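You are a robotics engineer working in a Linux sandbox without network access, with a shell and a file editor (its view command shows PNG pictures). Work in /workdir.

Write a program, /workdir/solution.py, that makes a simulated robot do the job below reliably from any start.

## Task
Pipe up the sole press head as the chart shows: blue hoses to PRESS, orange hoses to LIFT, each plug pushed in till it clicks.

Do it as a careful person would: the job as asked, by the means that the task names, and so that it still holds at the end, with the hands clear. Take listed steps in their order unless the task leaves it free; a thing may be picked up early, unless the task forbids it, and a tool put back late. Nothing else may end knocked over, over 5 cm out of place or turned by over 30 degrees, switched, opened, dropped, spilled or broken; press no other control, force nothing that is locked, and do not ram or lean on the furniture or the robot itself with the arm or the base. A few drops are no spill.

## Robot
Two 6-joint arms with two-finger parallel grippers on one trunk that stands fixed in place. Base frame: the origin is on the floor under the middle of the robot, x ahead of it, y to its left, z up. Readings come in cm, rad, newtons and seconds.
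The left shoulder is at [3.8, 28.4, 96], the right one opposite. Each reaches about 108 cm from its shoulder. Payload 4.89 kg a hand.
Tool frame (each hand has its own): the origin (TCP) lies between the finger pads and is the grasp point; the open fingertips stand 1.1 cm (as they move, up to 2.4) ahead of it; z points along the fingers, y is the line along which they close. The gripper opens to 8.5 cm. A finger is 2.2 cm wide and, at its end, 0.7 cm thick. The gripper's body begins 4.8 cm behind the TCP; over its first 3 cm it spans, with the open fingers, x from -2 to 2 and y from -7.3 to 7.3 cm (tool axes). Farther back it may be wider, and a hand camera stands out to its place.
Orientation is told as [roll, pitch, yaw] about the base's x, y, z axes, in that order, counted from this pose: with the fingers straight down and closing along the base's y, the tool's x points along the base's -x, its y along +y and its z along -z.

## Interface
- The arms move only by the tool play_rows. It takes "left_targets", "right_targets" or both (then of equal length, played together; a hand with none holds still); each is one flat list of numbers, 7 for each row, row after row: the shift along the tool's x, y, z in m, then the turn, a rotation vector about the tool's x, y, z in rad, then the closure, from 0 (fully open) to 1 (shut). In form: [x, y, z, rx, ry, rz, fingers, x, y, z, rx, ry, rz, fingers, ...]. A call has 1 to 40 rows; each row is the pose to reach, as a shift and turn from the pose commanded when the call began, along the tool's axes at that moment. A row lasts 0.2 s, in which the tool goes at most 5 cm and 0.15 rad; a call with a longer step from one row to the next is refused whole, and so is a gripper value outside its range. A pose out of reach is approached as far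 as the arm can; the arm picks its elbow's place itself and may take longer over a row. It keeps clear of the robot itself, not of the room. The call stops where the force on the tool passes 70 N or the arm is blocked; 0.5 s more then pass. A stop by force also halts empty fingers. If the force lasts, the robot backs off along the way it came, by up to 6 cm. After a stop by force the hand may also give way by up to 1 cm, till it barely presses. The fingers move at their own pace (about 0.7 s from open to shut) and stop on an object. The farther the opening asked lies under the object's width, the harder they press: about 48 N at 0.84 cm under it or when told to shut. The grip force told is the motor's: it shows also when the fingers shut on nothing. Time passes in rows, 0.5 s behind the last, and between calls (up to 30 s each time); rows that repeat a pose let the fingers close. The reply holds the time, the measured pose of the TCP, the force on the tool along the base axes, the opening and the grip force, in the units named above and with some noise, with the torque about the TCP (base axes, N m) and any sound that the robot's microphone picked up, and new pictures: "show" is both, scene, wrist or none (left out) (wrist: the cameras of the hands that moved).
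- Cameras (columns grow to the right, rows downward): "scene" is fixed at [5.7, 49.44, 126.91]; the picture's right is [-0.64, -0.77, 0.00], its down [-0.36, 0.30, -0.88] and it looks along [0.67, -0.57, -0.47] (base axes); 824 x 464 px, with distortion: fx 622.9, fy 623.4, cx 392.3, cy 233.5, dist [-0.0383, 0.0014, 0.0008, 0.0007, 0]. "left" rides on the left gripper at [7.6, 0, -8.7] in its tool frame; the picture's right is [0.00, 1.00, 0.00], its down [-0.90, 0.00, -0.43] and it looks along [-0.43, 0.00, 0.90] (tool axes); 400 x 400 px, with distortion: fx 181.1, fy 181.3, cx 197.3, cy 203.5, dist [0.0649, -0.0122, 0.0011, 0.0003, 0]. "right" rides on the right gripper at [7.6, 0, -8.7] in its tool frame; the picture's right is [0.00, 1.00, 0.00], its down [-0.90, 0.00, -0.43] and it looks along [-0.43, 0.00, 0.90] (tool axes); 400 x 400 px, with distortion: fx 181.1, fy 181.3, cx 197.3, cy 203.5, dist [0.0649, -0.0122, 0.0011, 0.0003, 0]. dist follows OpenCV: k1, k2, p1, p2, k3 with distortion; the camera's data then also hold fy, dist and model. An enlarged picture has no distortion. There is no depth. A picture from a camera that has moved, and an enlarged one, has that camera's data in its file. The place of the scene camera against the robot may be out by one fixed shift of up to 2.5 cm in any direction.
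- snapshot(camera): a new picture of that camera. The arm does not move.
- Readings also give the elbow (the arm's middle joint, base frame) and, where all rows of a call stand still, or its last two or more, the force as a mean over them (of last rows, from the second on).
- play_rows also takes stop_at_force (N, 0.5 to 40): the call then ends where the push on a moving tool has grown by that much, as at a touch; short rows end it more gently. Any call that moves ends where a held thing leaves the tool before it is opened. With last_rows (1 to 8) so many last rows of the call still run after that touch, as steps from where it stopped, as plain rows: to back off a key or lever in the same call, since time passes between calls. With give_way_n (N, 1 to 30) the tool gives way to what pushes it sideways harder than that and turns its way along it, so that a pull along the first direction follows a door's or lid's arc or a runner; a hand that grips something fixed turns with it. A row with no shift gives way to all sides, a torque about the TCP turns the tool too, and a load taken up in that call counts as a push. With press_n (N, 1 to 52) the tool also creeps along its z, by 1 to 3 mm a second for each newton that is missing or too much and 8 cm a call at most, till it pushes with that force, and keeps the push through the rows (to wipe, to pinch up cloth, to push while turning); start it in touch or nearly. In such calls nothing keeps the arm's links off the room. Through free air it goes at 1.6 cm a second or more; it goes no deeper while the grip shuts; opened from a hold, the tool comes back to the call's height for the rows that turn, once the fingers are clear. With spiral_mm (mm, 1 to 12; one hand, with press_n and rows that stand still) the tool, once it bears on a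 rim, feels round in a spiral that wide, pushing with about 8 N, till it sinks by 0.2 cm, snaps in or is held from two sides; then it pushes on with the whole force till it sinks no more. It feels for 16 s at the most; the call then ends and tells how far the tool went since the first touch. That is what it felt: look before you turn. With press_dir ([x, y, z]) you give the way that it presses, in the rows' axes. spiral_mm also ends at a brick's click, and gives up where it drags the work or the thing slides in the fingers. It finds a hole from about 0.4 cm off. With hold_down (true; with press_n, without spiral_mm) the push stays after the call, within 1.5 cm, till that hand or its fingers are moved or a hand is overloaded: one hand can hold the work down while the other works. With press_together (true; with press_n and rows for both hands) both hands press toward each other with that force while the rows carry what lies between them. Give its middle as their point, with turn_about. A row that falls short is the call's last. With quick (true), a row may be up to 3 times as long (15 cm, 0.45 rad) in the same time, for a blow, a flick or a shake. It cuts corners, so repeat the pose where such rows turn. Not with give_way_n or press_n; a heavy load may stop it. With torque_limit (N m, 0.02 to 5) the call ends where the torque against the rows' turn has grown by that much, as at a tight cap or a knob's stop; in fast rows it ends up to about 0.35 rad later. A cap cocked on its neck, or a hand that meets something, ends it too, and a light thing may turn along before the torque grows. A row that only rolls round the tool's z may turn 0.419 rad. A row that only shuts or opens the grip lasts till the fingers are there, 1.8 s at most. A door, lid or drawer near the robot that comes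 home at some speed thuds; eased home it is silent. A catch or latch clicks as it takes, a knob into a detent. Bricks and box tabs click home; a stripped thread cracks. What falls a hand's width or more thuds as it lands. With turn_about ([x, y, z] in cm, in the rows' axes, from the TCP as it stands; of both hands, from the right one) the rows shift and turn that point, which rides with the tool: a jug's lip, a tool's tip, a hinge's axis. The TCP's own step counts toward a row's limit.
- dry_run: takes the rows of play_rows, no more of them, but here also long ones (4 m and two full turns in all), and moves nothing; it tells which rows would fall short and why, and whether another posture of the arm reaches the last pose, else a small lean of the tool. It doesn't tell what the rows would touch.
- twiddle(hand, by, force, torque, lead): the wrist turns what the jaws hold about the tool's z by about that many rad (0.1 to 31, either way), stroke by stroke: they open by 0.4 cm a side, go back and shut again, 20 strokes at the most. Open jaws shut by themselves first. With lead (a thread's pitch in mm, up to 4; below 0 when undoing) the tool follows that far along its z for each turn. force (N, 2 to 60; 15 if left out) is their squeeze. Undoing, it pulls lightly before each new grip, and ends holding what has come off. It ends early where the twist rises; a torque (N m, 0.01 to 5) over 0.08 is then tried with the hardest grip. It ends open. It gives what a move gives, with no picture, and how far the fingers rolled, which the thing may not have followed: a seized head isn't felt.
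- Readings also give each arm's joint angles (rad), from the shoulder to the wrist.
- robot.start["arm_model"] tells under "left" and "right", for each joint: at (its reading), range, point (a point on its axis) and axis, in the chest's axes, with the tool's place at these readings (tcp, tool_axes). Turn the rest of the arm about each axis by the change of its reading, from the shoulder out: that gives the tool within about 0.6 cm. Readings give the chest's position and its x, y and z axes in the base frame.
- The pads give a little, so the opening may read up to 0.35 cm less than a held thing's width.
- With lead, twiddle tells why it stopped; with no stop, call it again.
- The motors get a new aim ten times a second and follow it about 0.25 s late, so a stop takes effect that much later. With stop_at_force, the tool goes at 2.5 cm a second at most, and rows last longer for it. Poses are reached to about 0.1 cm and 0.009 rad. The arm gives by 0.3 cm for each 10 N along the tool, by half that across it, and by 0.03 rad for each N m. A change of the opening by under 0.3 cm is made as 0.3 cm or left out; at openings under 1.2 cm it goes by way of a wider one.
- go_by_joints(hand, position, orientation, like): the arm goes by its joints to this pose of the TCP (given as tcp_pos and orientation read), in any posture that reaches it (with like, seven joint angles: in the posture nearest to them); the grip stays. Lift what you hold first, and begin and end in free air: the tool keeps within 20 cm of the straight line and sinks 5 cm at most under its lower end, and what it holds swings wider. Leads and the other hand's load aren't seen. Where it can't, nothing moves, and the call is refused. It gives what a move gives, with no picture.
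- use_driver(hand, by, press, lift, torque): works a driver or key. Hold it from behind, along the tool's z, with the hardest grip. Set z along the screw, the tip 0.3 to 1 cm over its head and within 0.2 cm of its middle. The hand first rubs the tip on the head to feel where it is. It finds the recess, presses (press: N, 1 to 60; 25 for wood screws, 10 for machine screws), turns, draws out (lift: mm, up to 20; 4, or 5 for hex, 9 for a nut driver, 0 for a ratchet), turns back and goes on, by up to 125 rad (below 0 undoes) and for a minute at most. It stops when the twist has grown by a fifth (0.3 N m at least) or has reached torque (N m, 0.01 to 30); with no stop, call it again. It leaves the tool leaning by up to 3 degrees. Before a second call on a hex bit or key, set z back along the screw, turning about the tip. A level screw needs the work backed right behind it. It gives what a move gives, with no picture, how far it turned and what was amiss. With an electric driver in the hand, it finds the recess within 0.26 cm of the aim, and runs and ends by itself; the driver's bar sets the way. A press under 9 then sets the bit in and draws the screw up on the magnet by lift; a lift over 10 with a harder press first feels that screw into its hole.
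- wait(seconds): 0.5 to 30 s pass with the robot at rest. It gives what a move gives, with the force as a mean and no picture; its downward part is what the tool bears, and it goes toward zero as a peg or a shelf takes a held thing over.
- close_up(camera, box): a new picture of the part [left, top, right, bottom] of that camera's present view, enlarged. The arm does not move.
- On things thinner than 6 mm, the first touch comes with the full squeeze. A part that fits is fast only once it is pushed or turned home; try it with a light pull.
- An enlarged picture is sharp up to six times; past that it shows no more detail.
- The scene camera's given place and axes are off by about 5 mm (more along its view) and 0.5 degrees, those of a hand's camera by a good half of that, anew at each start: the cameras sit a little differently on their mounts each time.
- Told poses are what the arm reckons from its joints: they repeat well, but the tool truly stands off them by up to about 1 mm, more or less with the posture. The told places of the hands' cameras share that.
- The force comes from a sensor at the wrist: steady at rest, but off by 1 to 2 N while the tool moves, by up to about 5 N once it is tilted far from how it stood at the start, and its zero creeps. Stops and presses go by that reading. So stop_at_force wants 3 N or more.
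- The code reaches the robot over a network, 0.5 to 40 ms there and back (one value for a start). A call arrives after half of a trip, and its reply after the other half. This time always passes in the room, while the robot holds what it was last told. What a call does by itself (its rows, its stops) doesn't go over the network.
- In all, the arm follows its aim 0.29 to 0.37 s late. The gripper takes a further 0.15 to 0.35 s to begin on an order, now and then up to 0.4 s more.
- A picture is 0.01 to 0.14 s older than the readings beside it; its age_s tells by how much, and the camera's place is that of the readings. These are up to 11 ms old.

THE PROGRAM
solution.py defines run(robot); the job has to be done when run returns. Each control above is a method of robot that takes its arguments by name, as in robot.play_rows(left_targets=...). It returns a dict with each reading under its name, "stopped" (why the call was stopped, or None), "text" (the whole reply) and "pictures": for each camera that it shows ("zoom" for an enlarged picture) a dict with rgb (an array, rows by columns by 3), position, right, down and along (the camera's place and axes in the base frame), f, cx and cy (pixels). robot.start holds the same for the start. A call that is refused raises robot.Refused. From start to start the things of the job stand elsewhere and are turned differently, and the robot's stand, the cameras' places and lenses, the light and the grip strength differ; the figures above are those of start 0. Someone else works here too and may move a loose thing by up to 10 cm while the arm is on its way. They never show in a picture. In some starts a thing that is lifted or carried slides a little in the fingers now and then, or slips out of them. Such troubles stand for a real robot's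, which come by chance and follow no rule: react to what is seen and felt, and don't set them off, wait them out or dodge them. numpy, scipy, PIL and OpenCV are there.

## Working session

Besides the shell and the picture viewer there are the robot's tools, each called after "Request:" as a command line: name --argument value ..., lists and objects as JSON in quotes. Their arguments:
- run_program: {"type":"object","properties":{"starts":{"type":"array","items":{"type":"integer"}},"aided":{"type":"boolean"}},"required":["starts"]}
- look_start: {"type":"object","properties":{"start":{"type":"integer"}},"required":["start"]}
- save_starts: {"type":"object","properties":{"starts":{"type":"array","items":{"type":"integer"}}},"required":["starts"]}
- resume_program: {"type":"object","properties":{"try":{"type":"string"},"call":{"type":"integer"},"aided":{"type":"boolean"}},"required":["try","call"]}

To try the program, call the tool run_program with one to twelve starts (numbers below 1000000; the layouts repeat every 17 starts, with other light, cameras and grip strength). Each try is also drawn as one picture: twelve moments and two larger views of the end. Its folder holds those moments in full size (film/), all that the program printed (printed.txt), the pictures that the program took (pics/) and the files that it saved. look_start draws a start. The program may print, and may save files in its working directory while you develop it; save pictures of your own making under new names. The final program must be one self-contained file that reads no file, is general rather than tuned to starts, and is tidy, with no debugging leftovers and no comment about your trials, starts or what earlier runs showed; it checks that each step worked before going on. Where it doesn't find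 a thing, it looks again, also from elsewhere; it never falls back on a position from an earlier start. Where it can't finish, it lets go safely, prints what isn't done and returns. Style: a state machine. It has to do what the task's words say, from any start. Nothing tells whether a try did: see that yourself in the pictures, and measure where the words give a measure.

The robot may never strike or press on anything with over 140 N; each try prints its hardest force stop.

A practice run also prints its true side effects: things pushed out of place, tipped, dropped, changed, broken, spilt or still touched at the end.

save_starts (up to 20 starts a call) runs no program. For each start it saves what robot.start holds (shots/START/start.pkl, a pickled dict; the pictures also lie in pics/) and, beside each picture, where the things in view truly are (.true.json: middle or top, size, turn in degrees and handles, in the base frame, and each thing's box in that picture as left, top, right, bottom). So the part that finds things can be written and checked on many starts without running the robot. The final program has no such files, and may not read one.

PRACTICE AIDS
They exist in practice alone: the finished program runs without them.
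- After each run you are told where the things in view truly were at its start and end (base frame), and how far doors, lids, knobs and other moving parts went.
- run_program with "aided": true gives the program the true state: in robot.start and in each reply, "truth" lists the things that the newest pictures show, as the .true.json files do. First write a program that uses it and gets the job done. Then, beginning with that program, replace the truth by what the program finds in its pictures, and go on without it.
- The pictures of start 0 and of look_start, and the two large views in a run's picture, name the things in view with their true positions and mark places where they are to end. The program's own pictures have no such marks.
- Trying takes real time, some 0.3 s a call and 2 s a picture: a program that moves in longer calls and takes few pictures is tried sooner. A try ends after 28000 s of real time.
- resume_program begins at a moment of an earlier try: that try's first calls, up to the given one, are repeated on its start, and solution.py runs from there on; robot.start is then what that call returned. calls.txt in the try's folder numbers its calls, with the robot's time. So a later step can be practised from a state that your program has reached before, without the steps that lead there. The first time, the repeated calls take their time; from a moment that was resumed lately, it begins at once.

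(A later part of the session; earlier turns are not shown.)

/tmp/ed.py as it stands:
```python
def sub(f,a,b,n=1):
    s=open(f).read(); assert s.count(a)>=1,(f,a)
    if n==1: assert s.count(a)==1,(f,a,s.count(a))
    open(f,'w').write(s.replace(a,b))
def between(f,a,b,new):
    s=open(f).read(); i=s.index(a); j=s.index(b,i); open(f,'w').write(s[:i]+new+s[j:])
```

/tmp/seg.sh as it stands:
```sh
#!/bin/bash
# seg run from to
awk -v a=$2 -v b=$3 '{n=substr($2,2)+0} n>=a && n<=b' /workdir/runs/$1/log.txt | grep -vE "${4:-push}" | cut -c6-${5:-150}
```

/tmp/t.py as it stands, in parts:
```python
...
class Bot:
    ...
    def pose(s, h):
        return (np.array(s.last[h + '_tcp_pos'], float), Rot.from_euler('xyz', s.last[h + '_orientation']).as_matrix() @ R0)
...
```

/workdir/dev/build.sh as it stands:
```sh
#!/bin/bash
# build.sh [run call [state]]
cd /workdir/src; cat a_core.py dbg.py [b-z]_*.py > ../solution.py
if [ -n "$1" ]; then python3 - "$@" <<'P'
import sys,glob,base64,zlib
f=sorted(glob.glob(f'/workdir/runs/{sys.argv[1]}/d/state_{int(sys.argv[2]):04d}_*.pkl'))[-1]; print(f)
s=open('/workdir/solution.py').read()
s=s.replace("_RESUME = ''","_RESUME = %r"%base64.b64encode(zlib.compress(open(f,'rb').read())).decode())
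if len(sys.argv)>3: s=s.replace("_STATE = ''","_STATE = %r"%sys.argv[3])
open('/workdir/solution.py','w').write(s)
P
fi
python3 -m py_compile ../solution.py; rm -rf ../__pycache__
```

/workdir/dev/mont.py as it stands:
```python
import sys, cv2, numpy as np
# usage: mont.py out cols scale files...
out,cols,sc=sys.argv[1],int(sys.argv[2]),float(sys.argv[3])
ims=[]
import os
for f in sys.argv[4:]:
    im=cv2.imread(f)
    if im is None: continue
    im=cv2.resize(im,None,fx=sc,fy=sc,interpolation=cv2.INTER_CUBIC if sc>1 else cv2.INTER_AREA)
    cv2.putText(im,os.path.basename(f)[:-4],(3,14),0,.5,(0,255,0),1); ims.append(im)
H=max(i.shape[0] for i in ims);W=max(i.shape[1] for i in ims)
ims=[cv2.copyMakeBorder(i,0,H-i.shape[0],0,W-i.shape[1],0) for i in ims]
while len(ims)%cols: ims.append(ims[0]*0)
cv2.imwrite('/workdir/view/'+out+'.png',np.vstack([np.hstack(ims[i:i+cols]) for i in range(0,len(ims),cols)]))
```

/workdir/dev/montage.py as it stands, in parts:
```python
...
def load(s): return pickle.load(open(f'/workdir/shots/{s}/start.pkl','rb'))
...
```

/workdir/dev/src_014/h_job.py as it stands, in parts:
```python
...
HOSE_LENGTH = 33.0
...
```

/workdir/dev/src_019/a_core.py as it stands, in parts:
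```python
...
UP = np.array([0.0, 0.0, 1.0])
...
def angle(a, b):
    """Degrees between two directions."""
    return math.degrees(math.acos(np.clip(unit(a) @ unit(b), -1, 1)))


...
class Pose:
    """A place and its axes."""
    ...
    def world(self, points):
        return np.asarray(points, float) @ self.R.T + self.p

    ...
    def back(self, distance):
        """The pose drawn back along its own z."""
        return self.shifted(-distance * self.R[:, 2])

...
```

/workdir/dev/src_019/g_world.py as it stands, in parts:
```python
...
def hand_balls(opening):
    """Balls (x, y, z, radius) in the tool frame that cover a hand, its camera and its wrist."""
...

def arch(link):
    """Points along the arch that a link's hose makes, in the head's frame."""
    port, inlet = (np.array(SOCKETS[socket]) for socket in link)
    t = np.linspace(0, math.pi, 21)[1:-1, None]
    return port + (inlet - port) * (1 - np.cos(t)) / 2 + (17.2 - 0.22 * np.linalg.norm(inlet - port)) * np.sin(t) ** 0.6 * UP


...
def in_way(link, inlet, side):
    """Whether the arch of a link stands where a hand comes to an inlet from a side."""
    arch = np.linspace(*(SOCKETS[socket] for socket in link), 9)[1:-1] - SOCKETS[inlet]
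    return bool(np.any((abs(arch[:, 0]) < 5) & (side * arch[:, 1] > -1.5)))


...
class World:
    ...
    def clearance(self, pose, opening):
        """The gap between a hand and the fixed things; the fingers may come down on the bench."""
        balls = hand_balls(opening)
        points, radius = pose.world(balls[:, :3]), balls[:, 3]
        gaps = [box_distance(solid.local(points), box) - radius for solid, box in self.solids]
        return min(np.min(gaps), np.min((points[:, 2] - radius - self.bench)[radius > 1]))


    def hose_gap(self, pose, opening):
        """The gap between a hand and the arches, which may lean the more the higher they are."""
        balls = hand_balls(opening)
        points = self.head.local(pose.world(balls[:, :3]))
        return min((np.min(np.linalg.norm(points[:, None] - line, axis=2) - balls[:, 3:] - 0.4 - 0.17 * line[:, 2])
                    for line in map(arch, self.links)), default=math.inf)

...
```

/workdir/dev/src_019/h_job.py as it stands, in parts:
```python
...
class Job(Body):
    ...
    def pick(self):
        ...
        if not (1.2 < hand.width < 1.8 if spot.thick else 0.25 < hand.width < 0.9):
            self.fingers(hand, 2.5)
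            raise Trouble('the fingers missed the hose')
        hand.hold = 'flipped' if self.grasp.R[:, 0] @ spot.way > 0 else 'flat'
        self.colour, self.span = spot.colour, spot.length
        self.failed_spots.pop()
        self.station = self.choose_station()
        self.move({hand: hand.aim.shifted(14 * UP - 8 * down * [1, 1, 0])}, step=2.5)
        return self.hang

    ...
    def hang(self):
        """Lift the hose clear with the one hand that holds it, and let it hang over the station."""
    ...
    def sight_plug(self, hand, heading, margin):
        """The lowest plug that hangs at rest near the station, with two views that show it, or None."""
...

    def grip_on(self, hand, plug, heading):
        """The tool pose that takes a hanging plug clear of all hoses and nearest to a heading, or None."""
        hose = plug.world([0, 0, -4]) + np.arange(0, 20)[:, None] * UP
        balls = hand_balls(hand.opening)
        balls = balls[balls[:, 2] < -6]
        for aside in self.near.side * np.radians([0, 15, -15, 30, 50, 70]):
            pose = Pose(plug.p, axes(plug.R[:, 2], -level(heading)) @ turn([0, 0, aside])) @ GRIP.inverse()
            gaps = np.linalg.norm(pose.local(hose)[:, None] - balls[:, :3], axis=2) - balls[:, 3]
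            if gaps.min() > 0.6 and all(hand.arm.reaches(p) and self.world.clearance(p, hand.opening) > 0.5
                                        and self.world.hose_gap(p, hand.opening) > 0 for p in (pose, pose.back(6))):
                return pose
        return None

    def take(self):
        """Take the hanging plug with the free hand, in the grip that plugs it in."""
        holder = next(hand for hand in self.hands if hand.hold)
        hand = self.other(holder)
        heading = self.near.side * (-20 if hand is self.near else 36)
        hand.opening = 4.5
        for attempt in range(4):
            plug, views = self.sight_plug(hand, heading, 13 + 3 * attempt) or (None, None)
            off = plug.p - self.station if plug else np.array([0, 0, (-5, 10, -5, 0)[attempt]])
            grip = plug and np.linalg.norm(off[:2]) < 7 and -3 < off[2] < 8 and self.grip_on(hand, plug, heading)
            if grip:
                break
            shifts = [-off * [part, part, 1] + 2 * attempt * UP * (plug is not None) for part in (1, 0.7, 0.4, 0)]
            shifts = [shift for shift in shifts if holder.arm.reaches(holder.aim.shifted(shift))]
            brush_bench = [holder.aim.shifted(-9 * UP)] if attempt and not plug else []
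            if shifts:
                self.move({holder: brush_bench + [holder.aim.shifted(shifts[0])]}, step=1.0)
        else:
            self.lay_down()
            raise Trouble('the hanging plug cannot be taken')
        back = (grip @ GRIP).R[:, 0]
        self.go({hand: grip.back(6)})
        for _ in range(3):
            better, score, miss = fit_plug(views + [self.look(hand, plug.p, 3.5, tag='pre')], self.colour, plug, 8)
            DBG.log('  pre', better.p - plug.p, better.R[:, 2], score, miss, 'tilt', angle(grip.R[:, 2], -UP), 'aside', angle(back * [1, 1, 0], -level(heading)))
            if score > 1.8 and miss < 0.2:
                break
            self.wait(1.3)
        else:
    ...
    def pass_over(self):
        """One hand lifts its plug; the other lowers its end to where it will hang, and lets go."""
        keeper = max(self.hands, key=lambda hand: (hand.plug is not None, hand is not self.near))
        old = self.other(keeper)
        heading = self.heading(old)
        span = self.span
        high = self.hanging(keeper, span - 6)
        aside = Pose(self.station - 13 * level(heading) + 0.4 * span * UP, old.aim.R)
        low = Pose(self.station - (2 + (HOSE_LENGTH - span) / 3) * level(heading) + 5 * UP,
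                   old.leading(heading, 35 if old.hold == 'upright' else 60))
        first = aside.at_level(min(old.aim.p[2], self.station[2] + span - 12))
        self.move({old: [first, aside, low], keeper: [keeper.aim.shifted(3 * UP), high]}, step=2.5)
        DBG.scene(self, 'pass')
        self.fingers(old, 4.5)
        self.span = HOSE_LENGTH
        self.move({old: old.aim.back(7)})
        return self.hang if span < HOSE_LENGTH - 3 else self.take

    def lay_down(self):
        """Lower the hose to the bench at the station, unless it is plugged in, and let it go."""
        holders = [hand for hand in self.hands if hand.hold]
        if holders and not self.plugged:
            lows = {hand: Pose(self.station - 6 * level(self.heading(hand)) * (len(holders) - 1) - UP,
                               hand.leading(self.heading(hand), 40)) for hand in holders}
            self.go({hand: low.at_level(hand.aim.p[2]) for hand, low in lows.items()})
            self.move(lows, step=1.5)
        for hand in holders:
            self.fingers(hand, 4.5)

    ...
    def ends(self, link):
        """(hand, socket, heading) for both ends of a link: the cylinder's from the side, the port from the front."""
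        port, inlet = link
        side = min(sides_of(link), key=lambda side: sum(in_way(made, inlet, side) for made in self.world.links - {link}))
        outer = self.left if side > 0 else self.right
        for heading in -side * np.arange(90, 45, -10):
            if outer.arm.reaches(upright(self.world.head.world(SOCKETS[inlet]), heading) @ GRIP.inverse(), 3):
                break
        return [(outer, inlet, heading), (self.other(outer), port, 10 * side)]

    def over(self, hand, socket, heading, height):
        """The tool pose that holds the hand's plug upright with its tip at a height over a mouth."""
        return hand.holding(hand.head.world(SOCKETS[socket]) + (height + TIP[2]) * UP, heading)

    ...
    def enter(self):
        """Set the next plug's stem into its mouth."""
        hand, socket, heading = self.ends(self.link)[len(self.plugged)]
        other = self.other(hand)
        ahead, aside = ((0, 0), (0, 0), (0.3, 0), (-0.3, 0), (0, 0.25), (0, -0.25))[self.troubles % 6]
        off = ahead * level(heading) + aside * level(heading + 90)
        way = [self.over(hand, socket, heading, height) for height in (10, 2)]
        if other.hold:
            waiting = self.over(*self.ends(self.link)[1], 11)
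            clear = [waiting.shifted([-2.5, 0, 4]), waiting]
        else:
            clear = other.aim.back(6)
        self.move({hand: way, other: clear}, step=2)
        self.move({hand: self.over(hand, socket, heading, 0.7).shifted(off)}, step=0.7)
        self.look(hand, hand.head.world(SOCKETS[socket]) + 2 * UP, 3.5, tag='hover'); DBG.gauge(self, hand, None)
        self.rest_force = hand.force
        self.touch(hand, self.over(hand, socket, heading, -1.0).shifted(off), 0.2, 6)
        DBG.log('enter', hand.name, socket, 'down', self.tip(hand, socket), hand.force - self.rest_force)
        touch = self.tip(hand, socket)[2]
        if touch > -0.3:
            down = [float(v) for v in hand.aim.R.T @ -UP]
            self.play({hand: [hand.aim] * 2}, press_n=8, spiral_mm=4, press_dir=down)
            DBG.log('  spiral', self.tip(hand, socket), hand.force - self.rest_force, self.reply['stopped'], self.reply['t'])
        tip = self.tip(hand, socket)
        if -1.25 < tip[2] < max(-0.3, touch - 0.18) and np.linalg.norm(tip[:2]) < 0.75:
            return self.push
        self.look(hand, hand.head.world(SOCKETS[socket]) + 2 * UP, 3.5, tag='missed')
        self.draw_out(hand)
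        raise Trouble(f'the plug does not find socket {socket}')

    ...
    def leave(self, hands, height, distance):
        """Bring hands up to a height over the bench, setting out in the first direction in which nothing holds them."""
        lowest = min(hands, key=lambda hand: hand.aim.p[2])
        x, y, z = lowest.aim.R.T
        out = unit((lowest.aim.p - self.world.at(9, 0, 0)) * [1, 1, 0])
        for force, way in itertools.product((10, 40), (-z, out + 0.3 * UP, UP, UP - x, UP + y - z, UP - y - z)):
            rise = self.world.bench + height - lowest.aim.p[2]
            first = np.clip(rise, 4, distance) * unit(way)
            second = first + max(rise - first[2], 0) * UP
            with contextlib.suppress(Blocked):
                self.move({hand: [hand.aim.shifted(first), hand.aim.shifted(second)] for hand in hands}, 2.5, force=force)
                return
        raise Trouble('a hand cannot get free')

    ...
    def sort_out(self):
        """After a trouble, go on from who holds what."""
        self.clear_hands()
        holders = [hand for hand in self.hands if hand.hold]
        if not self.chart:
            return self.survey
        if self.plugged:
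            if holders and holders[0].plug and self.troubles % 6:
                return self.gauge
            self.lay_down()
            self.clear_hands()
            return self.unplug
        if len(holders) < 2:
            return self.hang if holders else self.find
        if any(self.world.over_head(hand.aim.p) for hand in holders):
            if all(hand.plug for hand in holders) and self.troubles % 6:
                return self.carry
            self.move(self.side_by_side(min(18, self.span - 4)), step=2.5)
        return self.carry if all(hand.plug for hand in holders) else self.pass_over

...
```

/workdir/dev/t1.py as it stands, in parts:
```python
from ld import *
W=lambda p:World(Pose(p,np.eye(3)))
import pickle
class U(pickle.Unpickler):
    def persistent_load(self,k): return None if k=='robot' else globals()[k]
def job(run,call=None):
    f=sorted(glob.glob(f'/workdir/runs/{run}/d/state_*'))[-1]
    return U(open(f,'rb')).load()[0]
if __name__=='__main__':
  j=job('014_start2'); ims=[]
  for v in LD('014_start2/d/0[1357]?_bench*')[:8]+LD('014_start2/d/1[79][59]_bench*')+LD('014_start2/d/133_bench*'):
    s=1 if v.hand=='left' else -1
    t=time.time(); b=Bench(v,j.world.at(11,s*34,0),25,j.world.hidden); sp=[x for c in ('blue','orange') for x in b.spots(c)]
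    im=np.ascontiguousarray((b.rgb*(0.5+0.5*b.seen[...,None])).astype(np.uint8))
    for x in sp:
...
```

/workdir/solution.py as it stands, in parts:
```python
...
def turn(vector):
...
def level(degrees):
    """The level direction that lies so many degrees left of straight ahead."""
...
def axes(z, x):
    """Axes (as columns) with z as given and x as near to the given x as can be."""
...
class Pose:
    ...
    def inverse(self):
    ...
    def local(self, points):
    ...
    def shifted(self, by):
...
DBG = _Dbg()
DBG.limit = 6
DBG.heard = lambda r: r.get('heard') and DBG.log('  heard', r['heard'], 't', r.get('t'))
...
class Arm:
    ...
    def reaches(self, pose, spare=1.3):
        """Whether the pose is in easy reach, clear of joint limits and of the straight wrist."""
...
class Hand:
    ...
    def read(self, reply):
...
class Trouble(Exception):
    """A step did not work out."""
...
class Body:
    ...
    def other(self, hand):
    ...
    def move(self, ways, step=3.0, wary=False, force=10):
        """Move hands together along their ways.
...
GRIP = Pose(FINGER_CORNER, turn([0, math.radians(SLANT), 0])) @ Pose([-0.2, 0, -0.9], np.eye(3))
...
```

View /workdir/view/m.png

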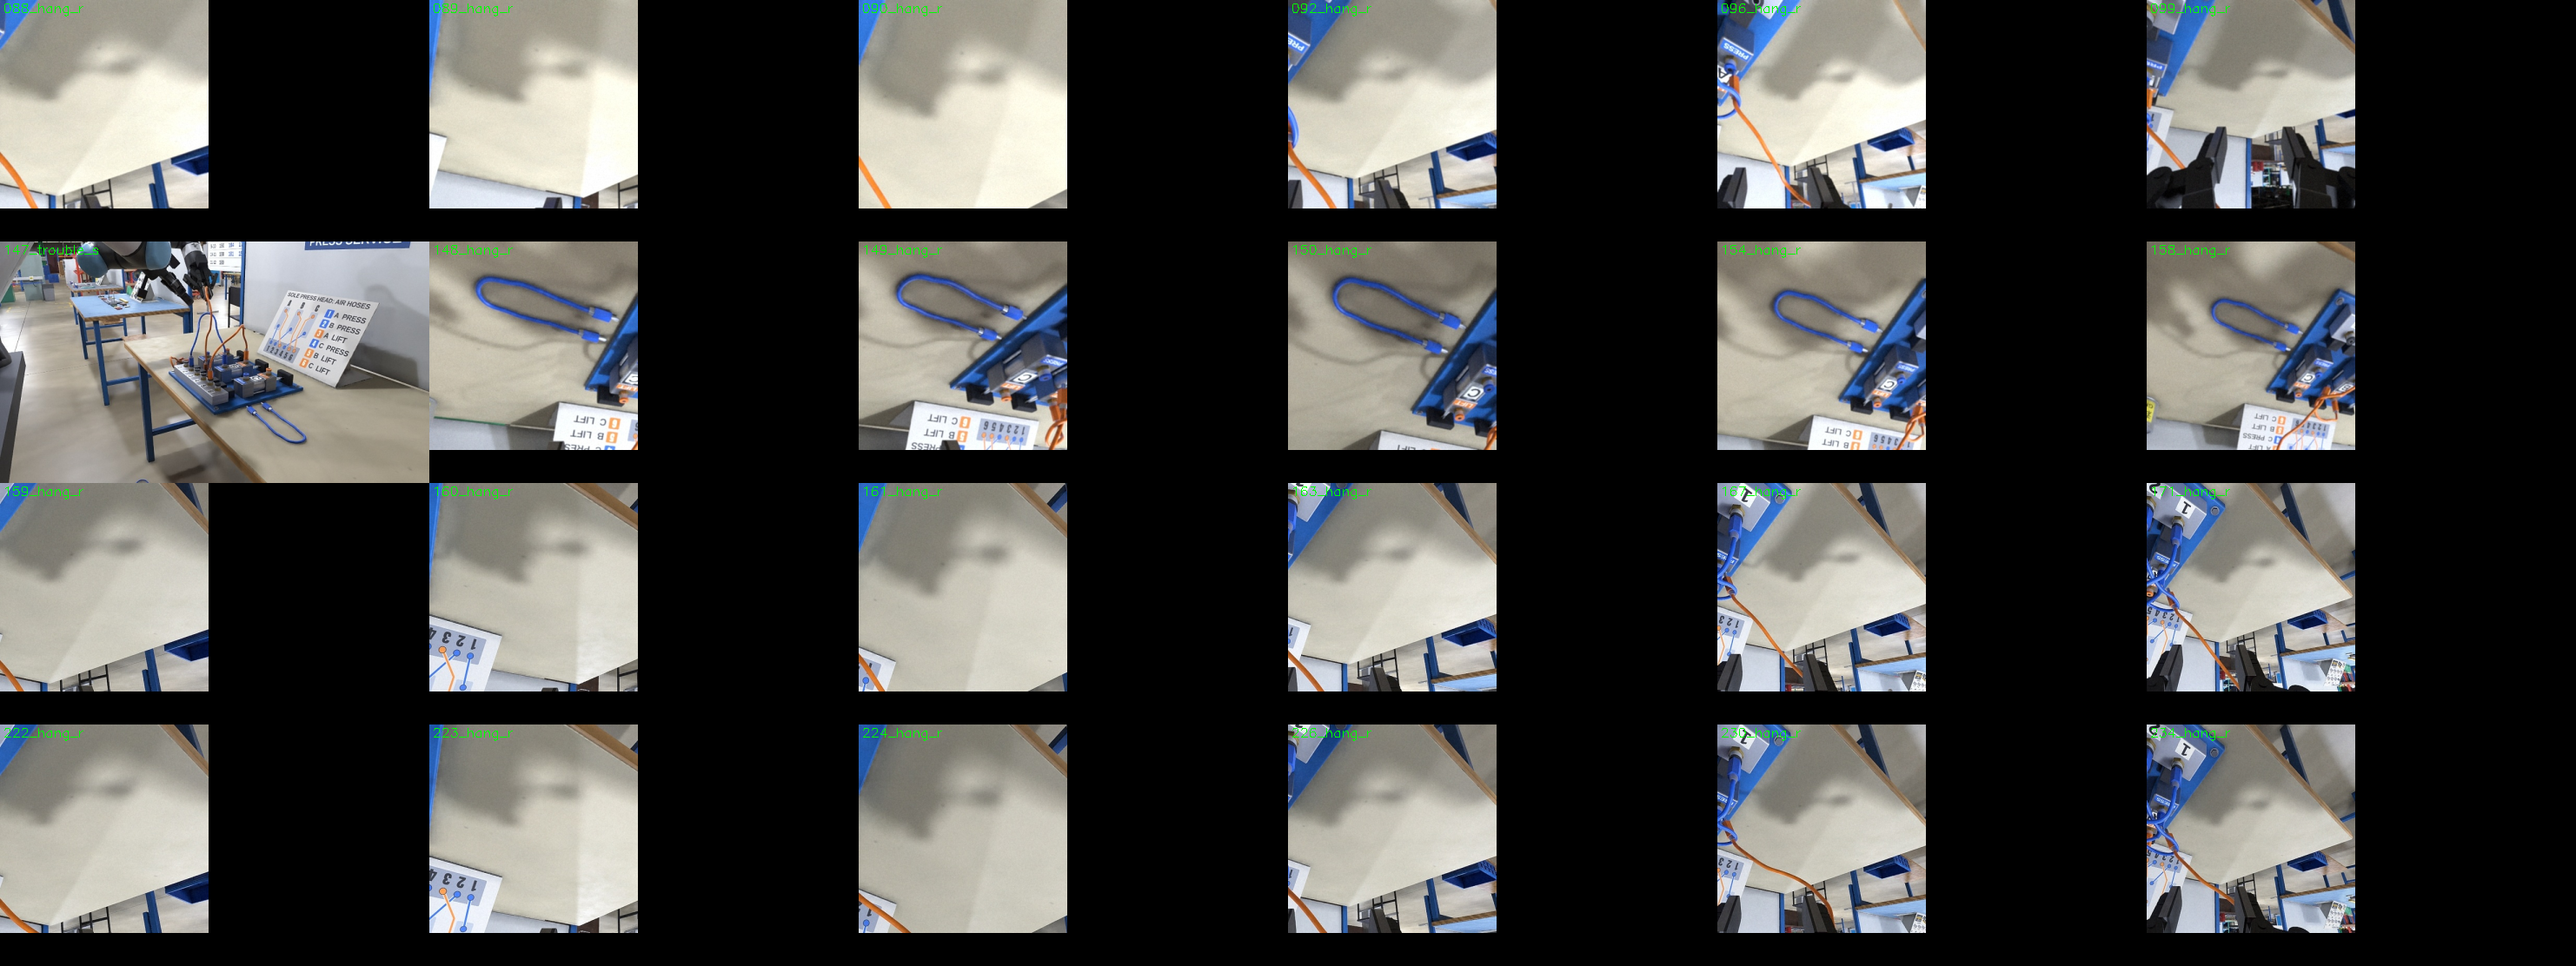

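```bash
cd /workdir && /tmp/seg.sh 019_start132 209 221 "push|xx" 190 | head -22;  /tmp/seg.sh 019_start133 246 259 "push|candidate" 190 | head -20; /tmp/seg.sh 019_start139 233 237 "xx" 150 | head -40; cd dev; python3 mont.py m 4 0.75 $(ls ../runs/019_start132/d/2{17,18,19,20,21}_*.jpg ../runs/019_start133/d/2{55,57,59}_*.jpg ../runs/019_start139/d/2{36,37,38,43}_*.jpg)
```

```text
#209 == sort_out call 665 t 1261.70
#209 == hang call 667 t 1268.60
#209 == take call 668 t 1270.10
#211   candidate [0.24 -0.96 0.31] [0.01 -0.07 -1.00] 7.22 0.04
#212   pre [-0.02 0.02 0.04] [0.03 -0.08 -1.00] 7.22 0.06 tilt 45.21 aside 0.16
#214   gauge left 1.52 None score None true ([0.21 -0.02 -0.10] 4 4.75)
#214   drop [-4.17 -4.79 25.57]
#214 == pass_over call 679 t 1290.80
#215 == hang call 683 t 1298.40
#215 == take call 684 t 1300.00
#217   candidate [0.85 0.48 1.16] [-0.56 -0.57 -0.60] 6.40 0.00
#220   candidate [0.07 0.18 -0.27] [-0.40 -0.52 -0.76] 4.99 0.18
#220   candidate [-14.50 -5.35 17.31] [-0.18 -0.21 -0.96] -1.48 0.23
#220   short: None ((right [68.02 -29.13 96.56] [72.59 -26.02 88.72] [-10.00 -11.80 7.00]))
#220 TROUBLE an arm was stopped on its way 1 ((left upright True 1.52) (right None False 4.48)) 1328.20
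#221 == sort_out call 700 t 1328.20
#221   short: None ((right [64.79 -28.27 102.14] [64.63 -28.60 103.92] [-8.80 -13.50 -29.60]))
#221 == hang call 704 t 1334.30
#221 == take call 705 t 1335.70
#256   pre [0.03 0.05 -0.00] [-0.06 -0.24 -0.97] 6.86 0.07 tilt 32.23 aside 1.73
#258   gauge right 1.39 None score None true None
#258   drop [-2.17 8.02 31.50]
#258 == pass_over call 848 t 1659.60
#258   short: None ((left [73.12 30.55 88.81] [73.44 30.58 87.07] [-15.40 -6.20 46.70]) (right [71.41 22.84 106.25] [70.87 23.00 109.07] [14.60 5.20 -45.80]))
#258 TROUBLE an arm was stopped on its way 2 ((left flat False 1.39) (right upright True 1.39)) 1666.40
#259 == sort_out call 851 t 1666.40
#259 == pass_over call 851 t 1666.40
#259 TROUBLE the hose slipped 3 ((left None False 0.00) (right upright True 1.39)) 1667.90
#235   gauge right 1.53 ([-0.02 -0.12] 0.80) score 1.94 true ([-0.03 -0.01 -0.06] 0 0.00)
#235 == enter call 753 t 1365.20
#236   gauge right 1.53 None score None true ([-0.04 -0.01 -0.05] 0 0.52)
#236 enter right (C PRESS) down [-0.01 0.26 -0.00] [0.30 -0.30 0.80]
#236   spiral [-0.16 -0.14 -0.43] [-0.89 -0.18 7.47] stopped in row 2 (right hand): it sank and bears again, or is held from two sides; the comma
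#236 == push call 759 t 1386.00
#236   push [-0.16 -0.14 -0.44] [-1.50 -0.60 8.60] 1.40 9
#236   push [-0.12 -0.13 -0.81] [-1.50 0.70 9.80] 1.40 9
#236   push [-0.12 -0.13 -0.85] [0.20 0.50 19.60] 1.40 9
#236   push [-0.14 -0.09 -0.88] [-1.00 0.90 27.90] 1.40 9
#236   push [-0.10 -0.09 -0.90] [-5.10 -0.80 35.60] 1.40 9
#236   push [-0.13 -0.12 -0.96] [0.30 -0.60 31.90] 1.40 8
#236   push [-0.14 0.01 -1.00] [-1.30 3.10 33.80] 1.40 7
#236   push [-0.14 0.01 -1.03] [-0.40 1.20 31.60] 1.40 6
#236   push [-0.14 0.02 -1.03] [-2.50 1.90 41.50] 1.40 6
#236   push [-0.12 0.25 -1.08] [-1.90 7.20 42.30] 1.40 5
#236   push [-0.15 -0.21 -1.22] [-0.60 -0.90 34.80] 1.36 4
#236   push [-0.14 -0.21 -1.22] [-2.90 -2.30 45.00] 1.36 4
#236   push [-0.13 -0.05 -1.22] [-1.10 2.10 45.60] 1.36 3
#236   push [-0.13 -0.04 -1.22] [-3.20 2.10 55.00] 1.36 3
#236   push [-0.12 -0.07 -1.24] [-1.50 -1.30 53.30] 1.36 2
#236   push [-0.14 0.14 -1.22] [0.30 6.70 57.00] 1.40 1
#236   push [-0.11 0.07 -1.25] [0.10 3.10 54.50] 1.40 0
#237   gauge right 1.40 None score None true ([-0.07 -0.06 -0.31] 2 4.04)
#237 TROUBLE the plug does not click in socket ('C', 'PRESS') 2 ((left upright True 1.55) (right upright True 1.40)) 1411.00
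```

View /workdir/view/m.png

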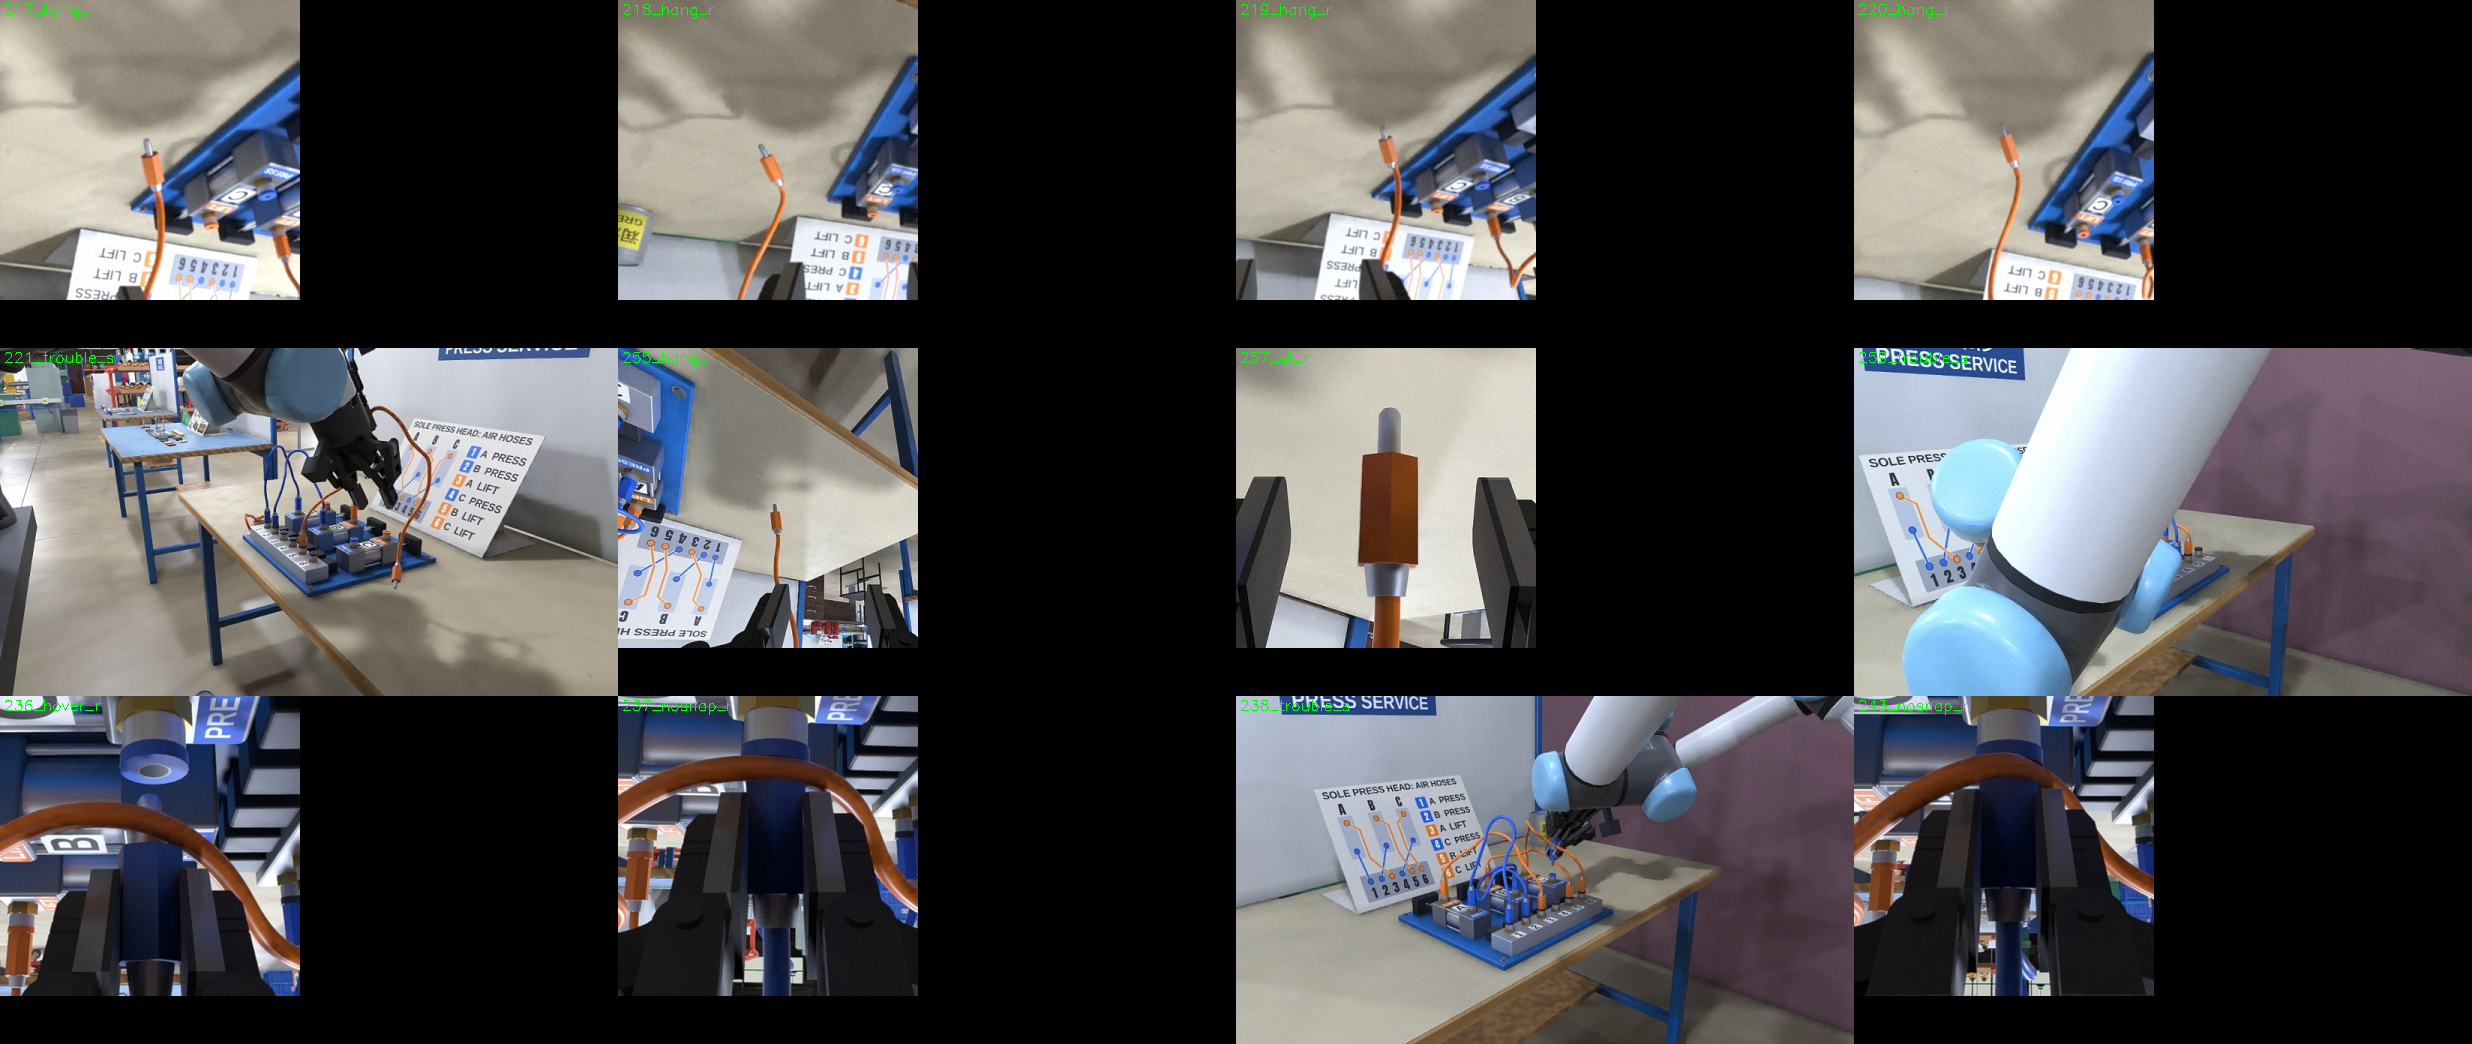

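```bash
cd /workdir && for d in runs/01[78]_*; do echo -n "$(basename $d | cut -c10-):"; grep -oE " link \([0-9]" $d/log.txt | cut -c8 | uniq | tr -d '\n'; echo -n "  "; done; echo; cd dev; cat > t18.py <<'E'
from t1 import *
def gap(a,wa,b,wb):
    A,B=hand_balls(wa),hand_balls(wb)
    return (np.linalg.norm(a.world(A[:,:3])[:,None]-b.world(B[:,:3]),axis=2)-A[:,3:]-B[:,3]).min()
g=[]
for f in glob.glob('/workdir/runs/01[789]_*/d/*_at_*.pkl'):
    d=pickle.load(open(f,'rb')); a,b=Pose(*d['pose']),Pose(*d['other'])
    g.append((round(min(gap(p,4.5,b,1.5) for p in (a,a.back(6))),1),round(angle(a.R[:,2],-UP)),f[18:26]+f[28:32]))
g.sort(); print(len(g),[tuple(map(str,x)) for x in g[:12]],g[len(g)//10],g[len(g)//2])
for run,calls in (('019_start132',range(700,760)),('017_start109',range(0,2000))):
    n=0
    for f in sorted(glob.glob(f'/workdir/runs/{run}/d/state_*sort_out*')):
        if int(f.split('_')[-3]) in calls and n<3:
            j=U(open(f,'rb')).load()[0]; n+=1
            print(f[-22:],gap(j.left.pose,j.left.width,j.right.pose,j.right.width),[(h.pose.p,h.pose.R[:,2]) for h in j.hands])
E
python3 t18.py
```

```text
103:253146  105:251346  106:251436  108:251346  109:21  111:251346  112:215346  113:215346  115:215364  116:251436  117:253164  118:215346  119:253146  120:253146  121:251436  122:251436  123:251346  124:215346  125:251346  126:214536  127:251346  128:215346  129:215346  131:251346  
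430 [('-0.2', '33', 'start113/122'), ('2.9', '45', 'start134/042'), ('3.4', '42', 'start122/169'), ('3.6', '36', 'start115/047'), ('3.8', '33', 'start143/146'), ('3.8', '37', 'start132/047'), ('3.9', '38', 'start139/225'), ('3.9', '39', 'start128/143'), ('4.1', '33', 'start126/072'), ('4.1', '39', 'start120/120'), ('4.2', '32', 'start127/120'), ('4.3', '48', 'start135/025')] (np.float64(6.4), 37, 'start139/191') (np.float64(11.2), 45, 'start120/023')
tate_0700_sort_out.pkl -2.1990097062460205 [(array([ 70.27, -23.13, 107.35]), array([ 0.34, -0.26, -0.91])), (array([ 68.02, -29.14,  96.55]), array([ 0.46, -0.07, -0.89]))]
tate_0715_sort_out.pkl -2.322081080462052 [(array([ 70.24, -23.42, 109.37]), array([ 0.35, -0.24, -0.91])), (array([ 67.05, -28.11,  97.82]), array([ 0.43, -0.31, -0.85]))]
tate_0730_sort_out.pkl -2.544305513456127 [(array([ 70.68, -23.07, 108.93]), array([ 0.34, -0.24, -0.91])), (array([ 67.45, -27.6 ,  97.2 ]), array([ 0.42, -0.32, -0.85]))]
tate_0221_sort_out.pkl -2.4999957398648087 [(array([ 70.81, -18.06, 109.1 ]), array([ 0.21, -0.15, -0.97])), (array([ 70.57, -22.04,  93.28]), array([ 0.51, -0.31, -0.8 ]))]
tate_0224_sort_out.pkl -0.9380122548258552 [(array([ 70.81, -18.05, 109.1 ]), array([ 0.21, -0.15, -0.97])), (array([ 65.76, -19.12, 100.91]), array([ 0.51, -0.31, -0.8 ]))]
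tate_0227_sort_out.pkl -0.9380122548258552 [(array([ 70.81, -18.05, 109.1 ]), array([ 0.21, -0.15, -0.97])), (array([ 65.76, -19.12, 100.91]), array([ 0.51, -0.31, -0.8 ]))]
```

```bash
cd /workdir/src && cat > /tmp/e.py <<'E'
exec(open('/tmp/ed.py').read())
sub('g_world.py','''def arch(link):''','''def hands_gap(first, second):
    """The gap between two hands, each given as (tool pose, opening)."""
    (a, radii_a), (b, radii_b) = ((pose.world(hand_balls(opening)[:, :3]), hand_balls(opening)[:, 3])
                                  for pose, opening in (first, second))
    return np.min(np.linalg.norm(a[:, None] - b, axis=2) - radii_a[:, None] - radii_b)


def arch(link):''')
between('h_job.py','    def grip_on(self','        back = (grip @ GRIP)','''    def grip_on(self, hand, plug, heading):
        """The tool pose that takes a hanging plug with room to spare and nearest to a heading, or None."""
        def roomy(pose):
            return (hand.arm.reaches(pose) and self.world.clearance(pose, hand.opening) > 0.5
                    and self.world.hose_gap(pose, hand.opening) > 0
                    and hands_gap((pose, hand.opening), (holder.pose, holder.width)) > 0)

        holder = self.other(hand)
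        off = plug.p - self.station
        if np.linalg.norm(off[:2]) > 7 or not -3 < off[2] < 8:
            return None
        hose = plug.world([0, 0, -4]) + np.arange(0, 20)[:, None] * UP
        balls = hand_balls(hand.opening)
        balls = balls[balls[:, 2] < -6]
        for aside in self.near.side * np.radians([0, 15, -15, 30, 50, 70]):
            pose = Pose(plug.p, axes(plug.R[:, 2], -level(heading)) @ turn([0, 0, aside])) @ GRIP.inverse()
            gaps = np.linalg.norm(pose.local(hose)[:, None] - balls[:, :3], axis=2) - balls[:, 3]
            if gaps.min() > 0.6 and roomy(pose) and roomy(pose.back(6)):
                return pose
        return None

    def rehang(self, holder, plug, attempt):
        """Bring the free plug to the station; one that doesn't show is drawn off the head or stilled on the bench."""
        if plug:
            off = self.station - plug.p + 2 * (attempt - 1) * UP
            goals = (holder.aim.shifted(off * [part, part, 1]) for part in (1, 0.7, 0.4, 0))
            way = [goal for goal in goals if holder.arm.reaches(goal)][:1]
        elif attempt % 2:
            way = [holder.aim.shifted([0, 10 * self.near.side, 12]), holder.aim.shifted(4 * UP)]
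        else:
            way = [holder.aim.shifted(-13 * UP), holder.aim.shifted(-8 * UP)]
        self.move({holder: way}, step=1.0, wary=True)

    def take(self):
        """Take the hanging plug with the free hand, in the grip that plugs it in."""
        holder = next(hand for hand in self.hands if hand.hold)
        hand = self.other(holder)
        heading = self.near.side * (-20 if hand is self.near else 36)
        hand.opening = 4.5
        plug = None
        for attempt in range(4):
            if attempt:
                self.rehang(holder, plug, attempt)
            plug, views = self.sight_plug(hand, heading, 13 + 3 * attempt) or (None, None)
            grip = plug and self.grip_on(hand, plug, heading)
            if grip:
                break
        else:
            self.lay_down()
            raise Trouble('the hanging plug cannot be taken')
''')
sub('h_job.py','''        self.move({old: [first, aside, low], keeper: [keeper.aim.shifted(3 * UP), high]}, step=2.5)
''','''        with contextlib.suppress(Blocked):
            self.move({old: [first, aside, low], keeper: [keeper.aim.shifted(3 * UP), high]}, 2.5, wary=True, force=15)
''')
sub('h_job.py',"return self.hang if span < HOSE_LENGTH - 3 else self.take","return self.hang")
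sub('h_job.py','''            lows = {hand: Pose(self.station - 6 * level(self.heading(hand)) * (len(holders) - 1) - UP,
''','''            lows = {hand: Pose(self.station + [0, 11 * hand.side * (hand is self.near), -1],
''')
sub('h_job.py','''        if len(holders) < 2:
            return self.hang if holders else self.find
''','''        if len(holders) == 1 and self.troubles % 5 == 0:
            self.hang()
            self.lay_down()
            return self.sort_out
        if len(holders) < 2:
            return self.hang if holders else self.find
''')
sub('h_job.py','''        way = [self.over(hand, socket, heading, height) for height in (10, 2)]
        if other.hold:
''','''        way = [self.over(hand, socket, heading, height) for height in (10, 2)]
        if other.hold and self.world.arches_in_way(socket, hand.side):
            way = [pose.shifted(-6 * level(heading)) for pose in way] + way[1:]
        if other.hold:
''')
sub('h_job.py',"key=lambda side: sum(in_way(made, inlet, side) for made in self.world.links - {link}))","key=lambda side: self.world.arches_in_way(inlet, side))")
sub('g_world.py','''

    def hose_gap(self''','''
    def arches_in_way(self, inlet, side):
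        """How many arches of other links stand where a hand comes to an inlet from a side."""
        return sum(in_way(link, inlet, side) for link in self.links if inlet not in link)

    def hose_gap(self''')
sub('h_job.py',"options=0" if False else '''        """Set the next plug's stem into its mouth."""''','''        """Set the next plug's stem into its mouth: from above, or from the side where an arch stands over it."""''')
E
python3 /tmp/e.py && cd .. && dev/build.sh && python3 dev/check.py; ls runs/019_start139/d/state_07[45]* runs/019_start132/d/state_0{29,48,68}* runs/019_start133/d/state_0{55,74,84}*; dev/build.sh 019_start139 753; sed -i 's/^DBG.limit = 6/DBG.limit = 6/' solution.py
```

```text
runs/019_start132/d/state_0291_take.pkl
runs/019_start132/d/state_0480_take.pkl
runs/019_start132/d/state_0683_hang.pkl
runs/019_start132/d/state_0684_take.pkl
runs/019_start133/d/state_0550_take.pkl
runs/019_start133/d/state_0746_hang.pkl
runs/019_start133/d/state_0747_take.pkl
runs/019_start133/d/state_0848_pass_over.pkl
runs/019_start139/d/state_0746_carry.pkl
runs/019_start139/d/state_0747_gauge.pkl
runs/019_start139/d/state_0753_enter.pkl
runs/019_start139/d/state_0759_push.pkl
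/workdir/runs/019_start139/d/state_0753_enter.pkl
```

Request:
resume_program --try "runs/019_start139" --call 753 --aided true

```text
start 139: the program ran to its end; ended at 1470 s after 49 calls; force stops 0; side effects: none; picture: runs/020_start139/film.png
truly, at the start (base frame, cm): blue air hose middle [76.1, 38.5, 74.6]; blue hose plug middle [70.8, 29.2, 74.7], turned 160.0 degrees; blue hose plug middle [75.5, 27.8, 74.7], turned -110.0 degrees; blue air hose middle [79.8, -35.6, 74.4]; blue hose plug middle [79.3, -25.0, 74.7], turned -132.0 degrees; blue hose plug middle [84.2, -25.9, 74.7], turned -54.0 degrees; orange air hose middle [81.7, 38.5, 74.6]; orange hose plug middle [79.8, 28.0, 74.7], turned -1.0 degrees; orange hose plug middle [84.7, 28.3, 74.7], turned 11.0 degrees; blue air hose middle [101.6, 33.9, 74.4]; blue hose plug middle [98.6, 23.6, 74.7], turned -121.0 degrees; blue hose plug middle [103.6, 23.3, 74.7], turned -46.0 degrees; orange air hose middle [70.9, -32.1, 74.4]; orange hose plug middle [69.8, -21.5, 74.7], turned -55.0 degrees; orange hose plug middle [74.8, -22.2, 74.7], turned -80.0 degrees; orange air hose middle [103.8, -34.0, 74.4]
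truly, at the end (base frame, cm): blue air hose middle [77.9, 9.7, 91.4]; blue hose plug middle [82.5, 12.0, 82.3], turned 30.0 degrees; blue hose plug middle [73.5, 11.0, 80.7], turned -139.0 degrees; blue air hose middle [78.7, -7.0, 91.4]; blue hose plug middle [73.6, -2.2, 80.8], turned -161.0 degrees; blue hose plug middle [82.5, -12.0, 82.3], turned -62.0 degrees; orange air hose middle [82.2, -8.3, 89.8]; orange hose plug middle [91.0, -12.0, 82.3], turned 79.0 degrees; orange hose plug middle [73.5, -11.0, 80.7], turned -41.0 degrees; blue air hose middle [79.6, 7.3, 85.8]; blue hose plug middle [73.5, 6.6, 80.7], turned 141.0 degrees; blue hose plug middle [82.5, 0.0, 82.3], turned -60.0 degrees; orange air hose middle [83.6, 4.4, 89.2]; orange hose plug middle [73.5, 2.2, 80.7], turned 62.0 degrees; orange hose plug middle [91.0, 12.0, 82.3], turned -121.0 degrees; orange air hose middle [83.6, -7.3, 87.4]
```

```bash
cd /workdir; cut -c1-150 runs/020_start139/log.txt | grep -v "==" | head -30; dev/build.sh 019_start132 291; cd dev; python3 mont.py m 3 0.8 $(ls ../runs/020_start139/d/*_{hover_r,in_s}.jpg)
```

```text
1741 #1   gauge right 1.53 None score None true ([0.04 0.01 -0.05] 1 0.70)
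1744 #1 enter right (C PRESS) down [0.02 0.23 0.03] [0.80 0.40 1.10]
1762 #1   spiral [-0.14 -0.10 -0.44] [-0.24 -0.34 7.51] stopped in row 2 (right hand): it sank and bears again, or is held from two sides; the command
1764 #1   push [-0.14 -0.09 -0.44] [-2.00 0.00 10.00] 1.40 9
1765 #1   push [-0.12 -0.12 -0.81] [-3.20 0.20 12.10] 1.40 9
1766 #1   push [-0.13 -0.11 -0.83] [-3.40 -1.40 19.70] 1.40 9
1768 #1   push [-0.14 -0.08 -0.94] [-4.70 -1.60 26.10] 1.40 9
1769 #1   heard snap t 1392.20
1769 #1   push [-0.15 -0.09 -1.40] [-2.20 -2.60 25.50] 1.40 9
1800 #5   gauge left 1.55 ([-0.43 0.25] -3.33) score 2.13 true ([-0.50 -0.07 0.30] 2 0.14)
1815 #6   gauge left 1.55 None score None true ([-0.53 -0.05 0.26] 2 3.21)
1819 #6 enter left 4 down [0.32 0.04 0.00] [0.60 -0.30 1.20]
1834 #6   spiral [0.11 -0.06 -0.42] [-0.55 -0.55 6.81] stopped in row 2 (left hand): it sank and bears again, or is held from two sides; the commanded
1835 #6   push [0.11 -0.06 -0.42] [-1.50 0.70 6.60] 1.40 9
1837 #6   push [0.12 -0.05 -0.80] [0.60 0.70 8.90] 1.40 9
1838 #6   push [0.16 -0.06 -0.84] [-1.60 1.90 16.20] 1.40 9
1839 #6   push [0.15 -0.04 -0.89] [-2.50 3.20 23.30] 1.40 9
1840 #6   push [0.16 -0.06 -1.00] [-3.00 3.50 29.80] 1.40 9
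1841 #6   push [0.17 -0.06 -1.00] [-5.50 3.20 37.30] 1.40 9
1843 #6   heard snap t 1440.50
1843 #6   push [0.09 -0.02 -1.34] [-5.30 1.80 30.50] 1.40 8
1865 #10 bare ()
/workdir/runs/019_start132/d/state_0291_take.pkl
```

View /workdir/view/m.png

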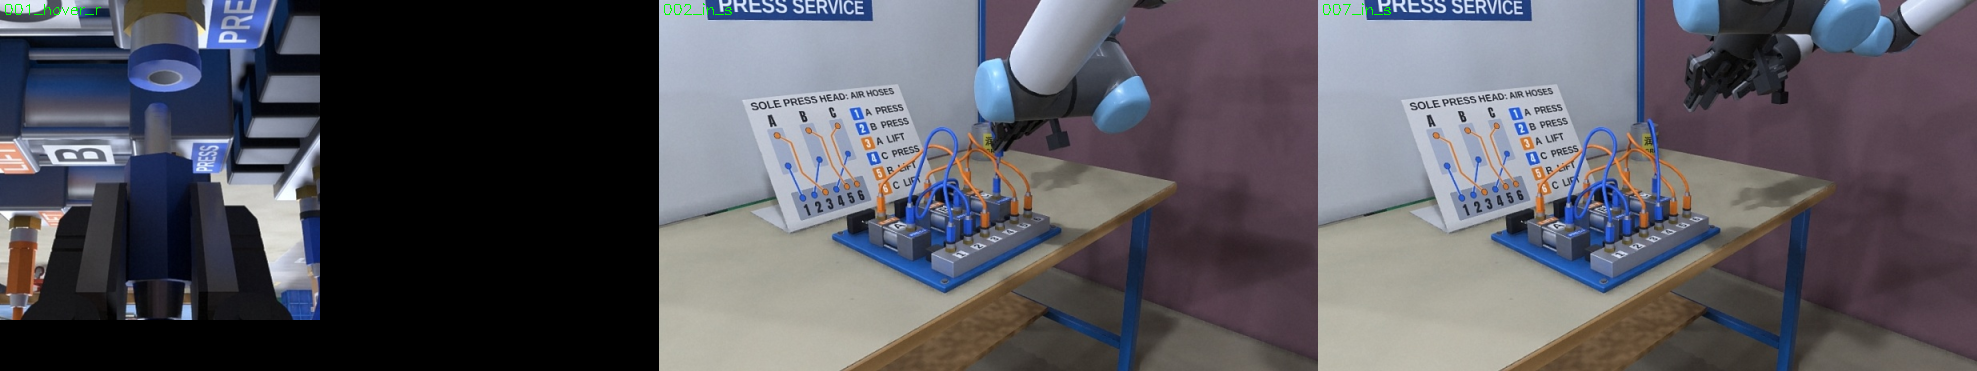

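```bash
cd /workdir && sed -i 's/^DBG.limit = 6/DBG.limit = 2/' solution.py
```

```text
(no output)
```

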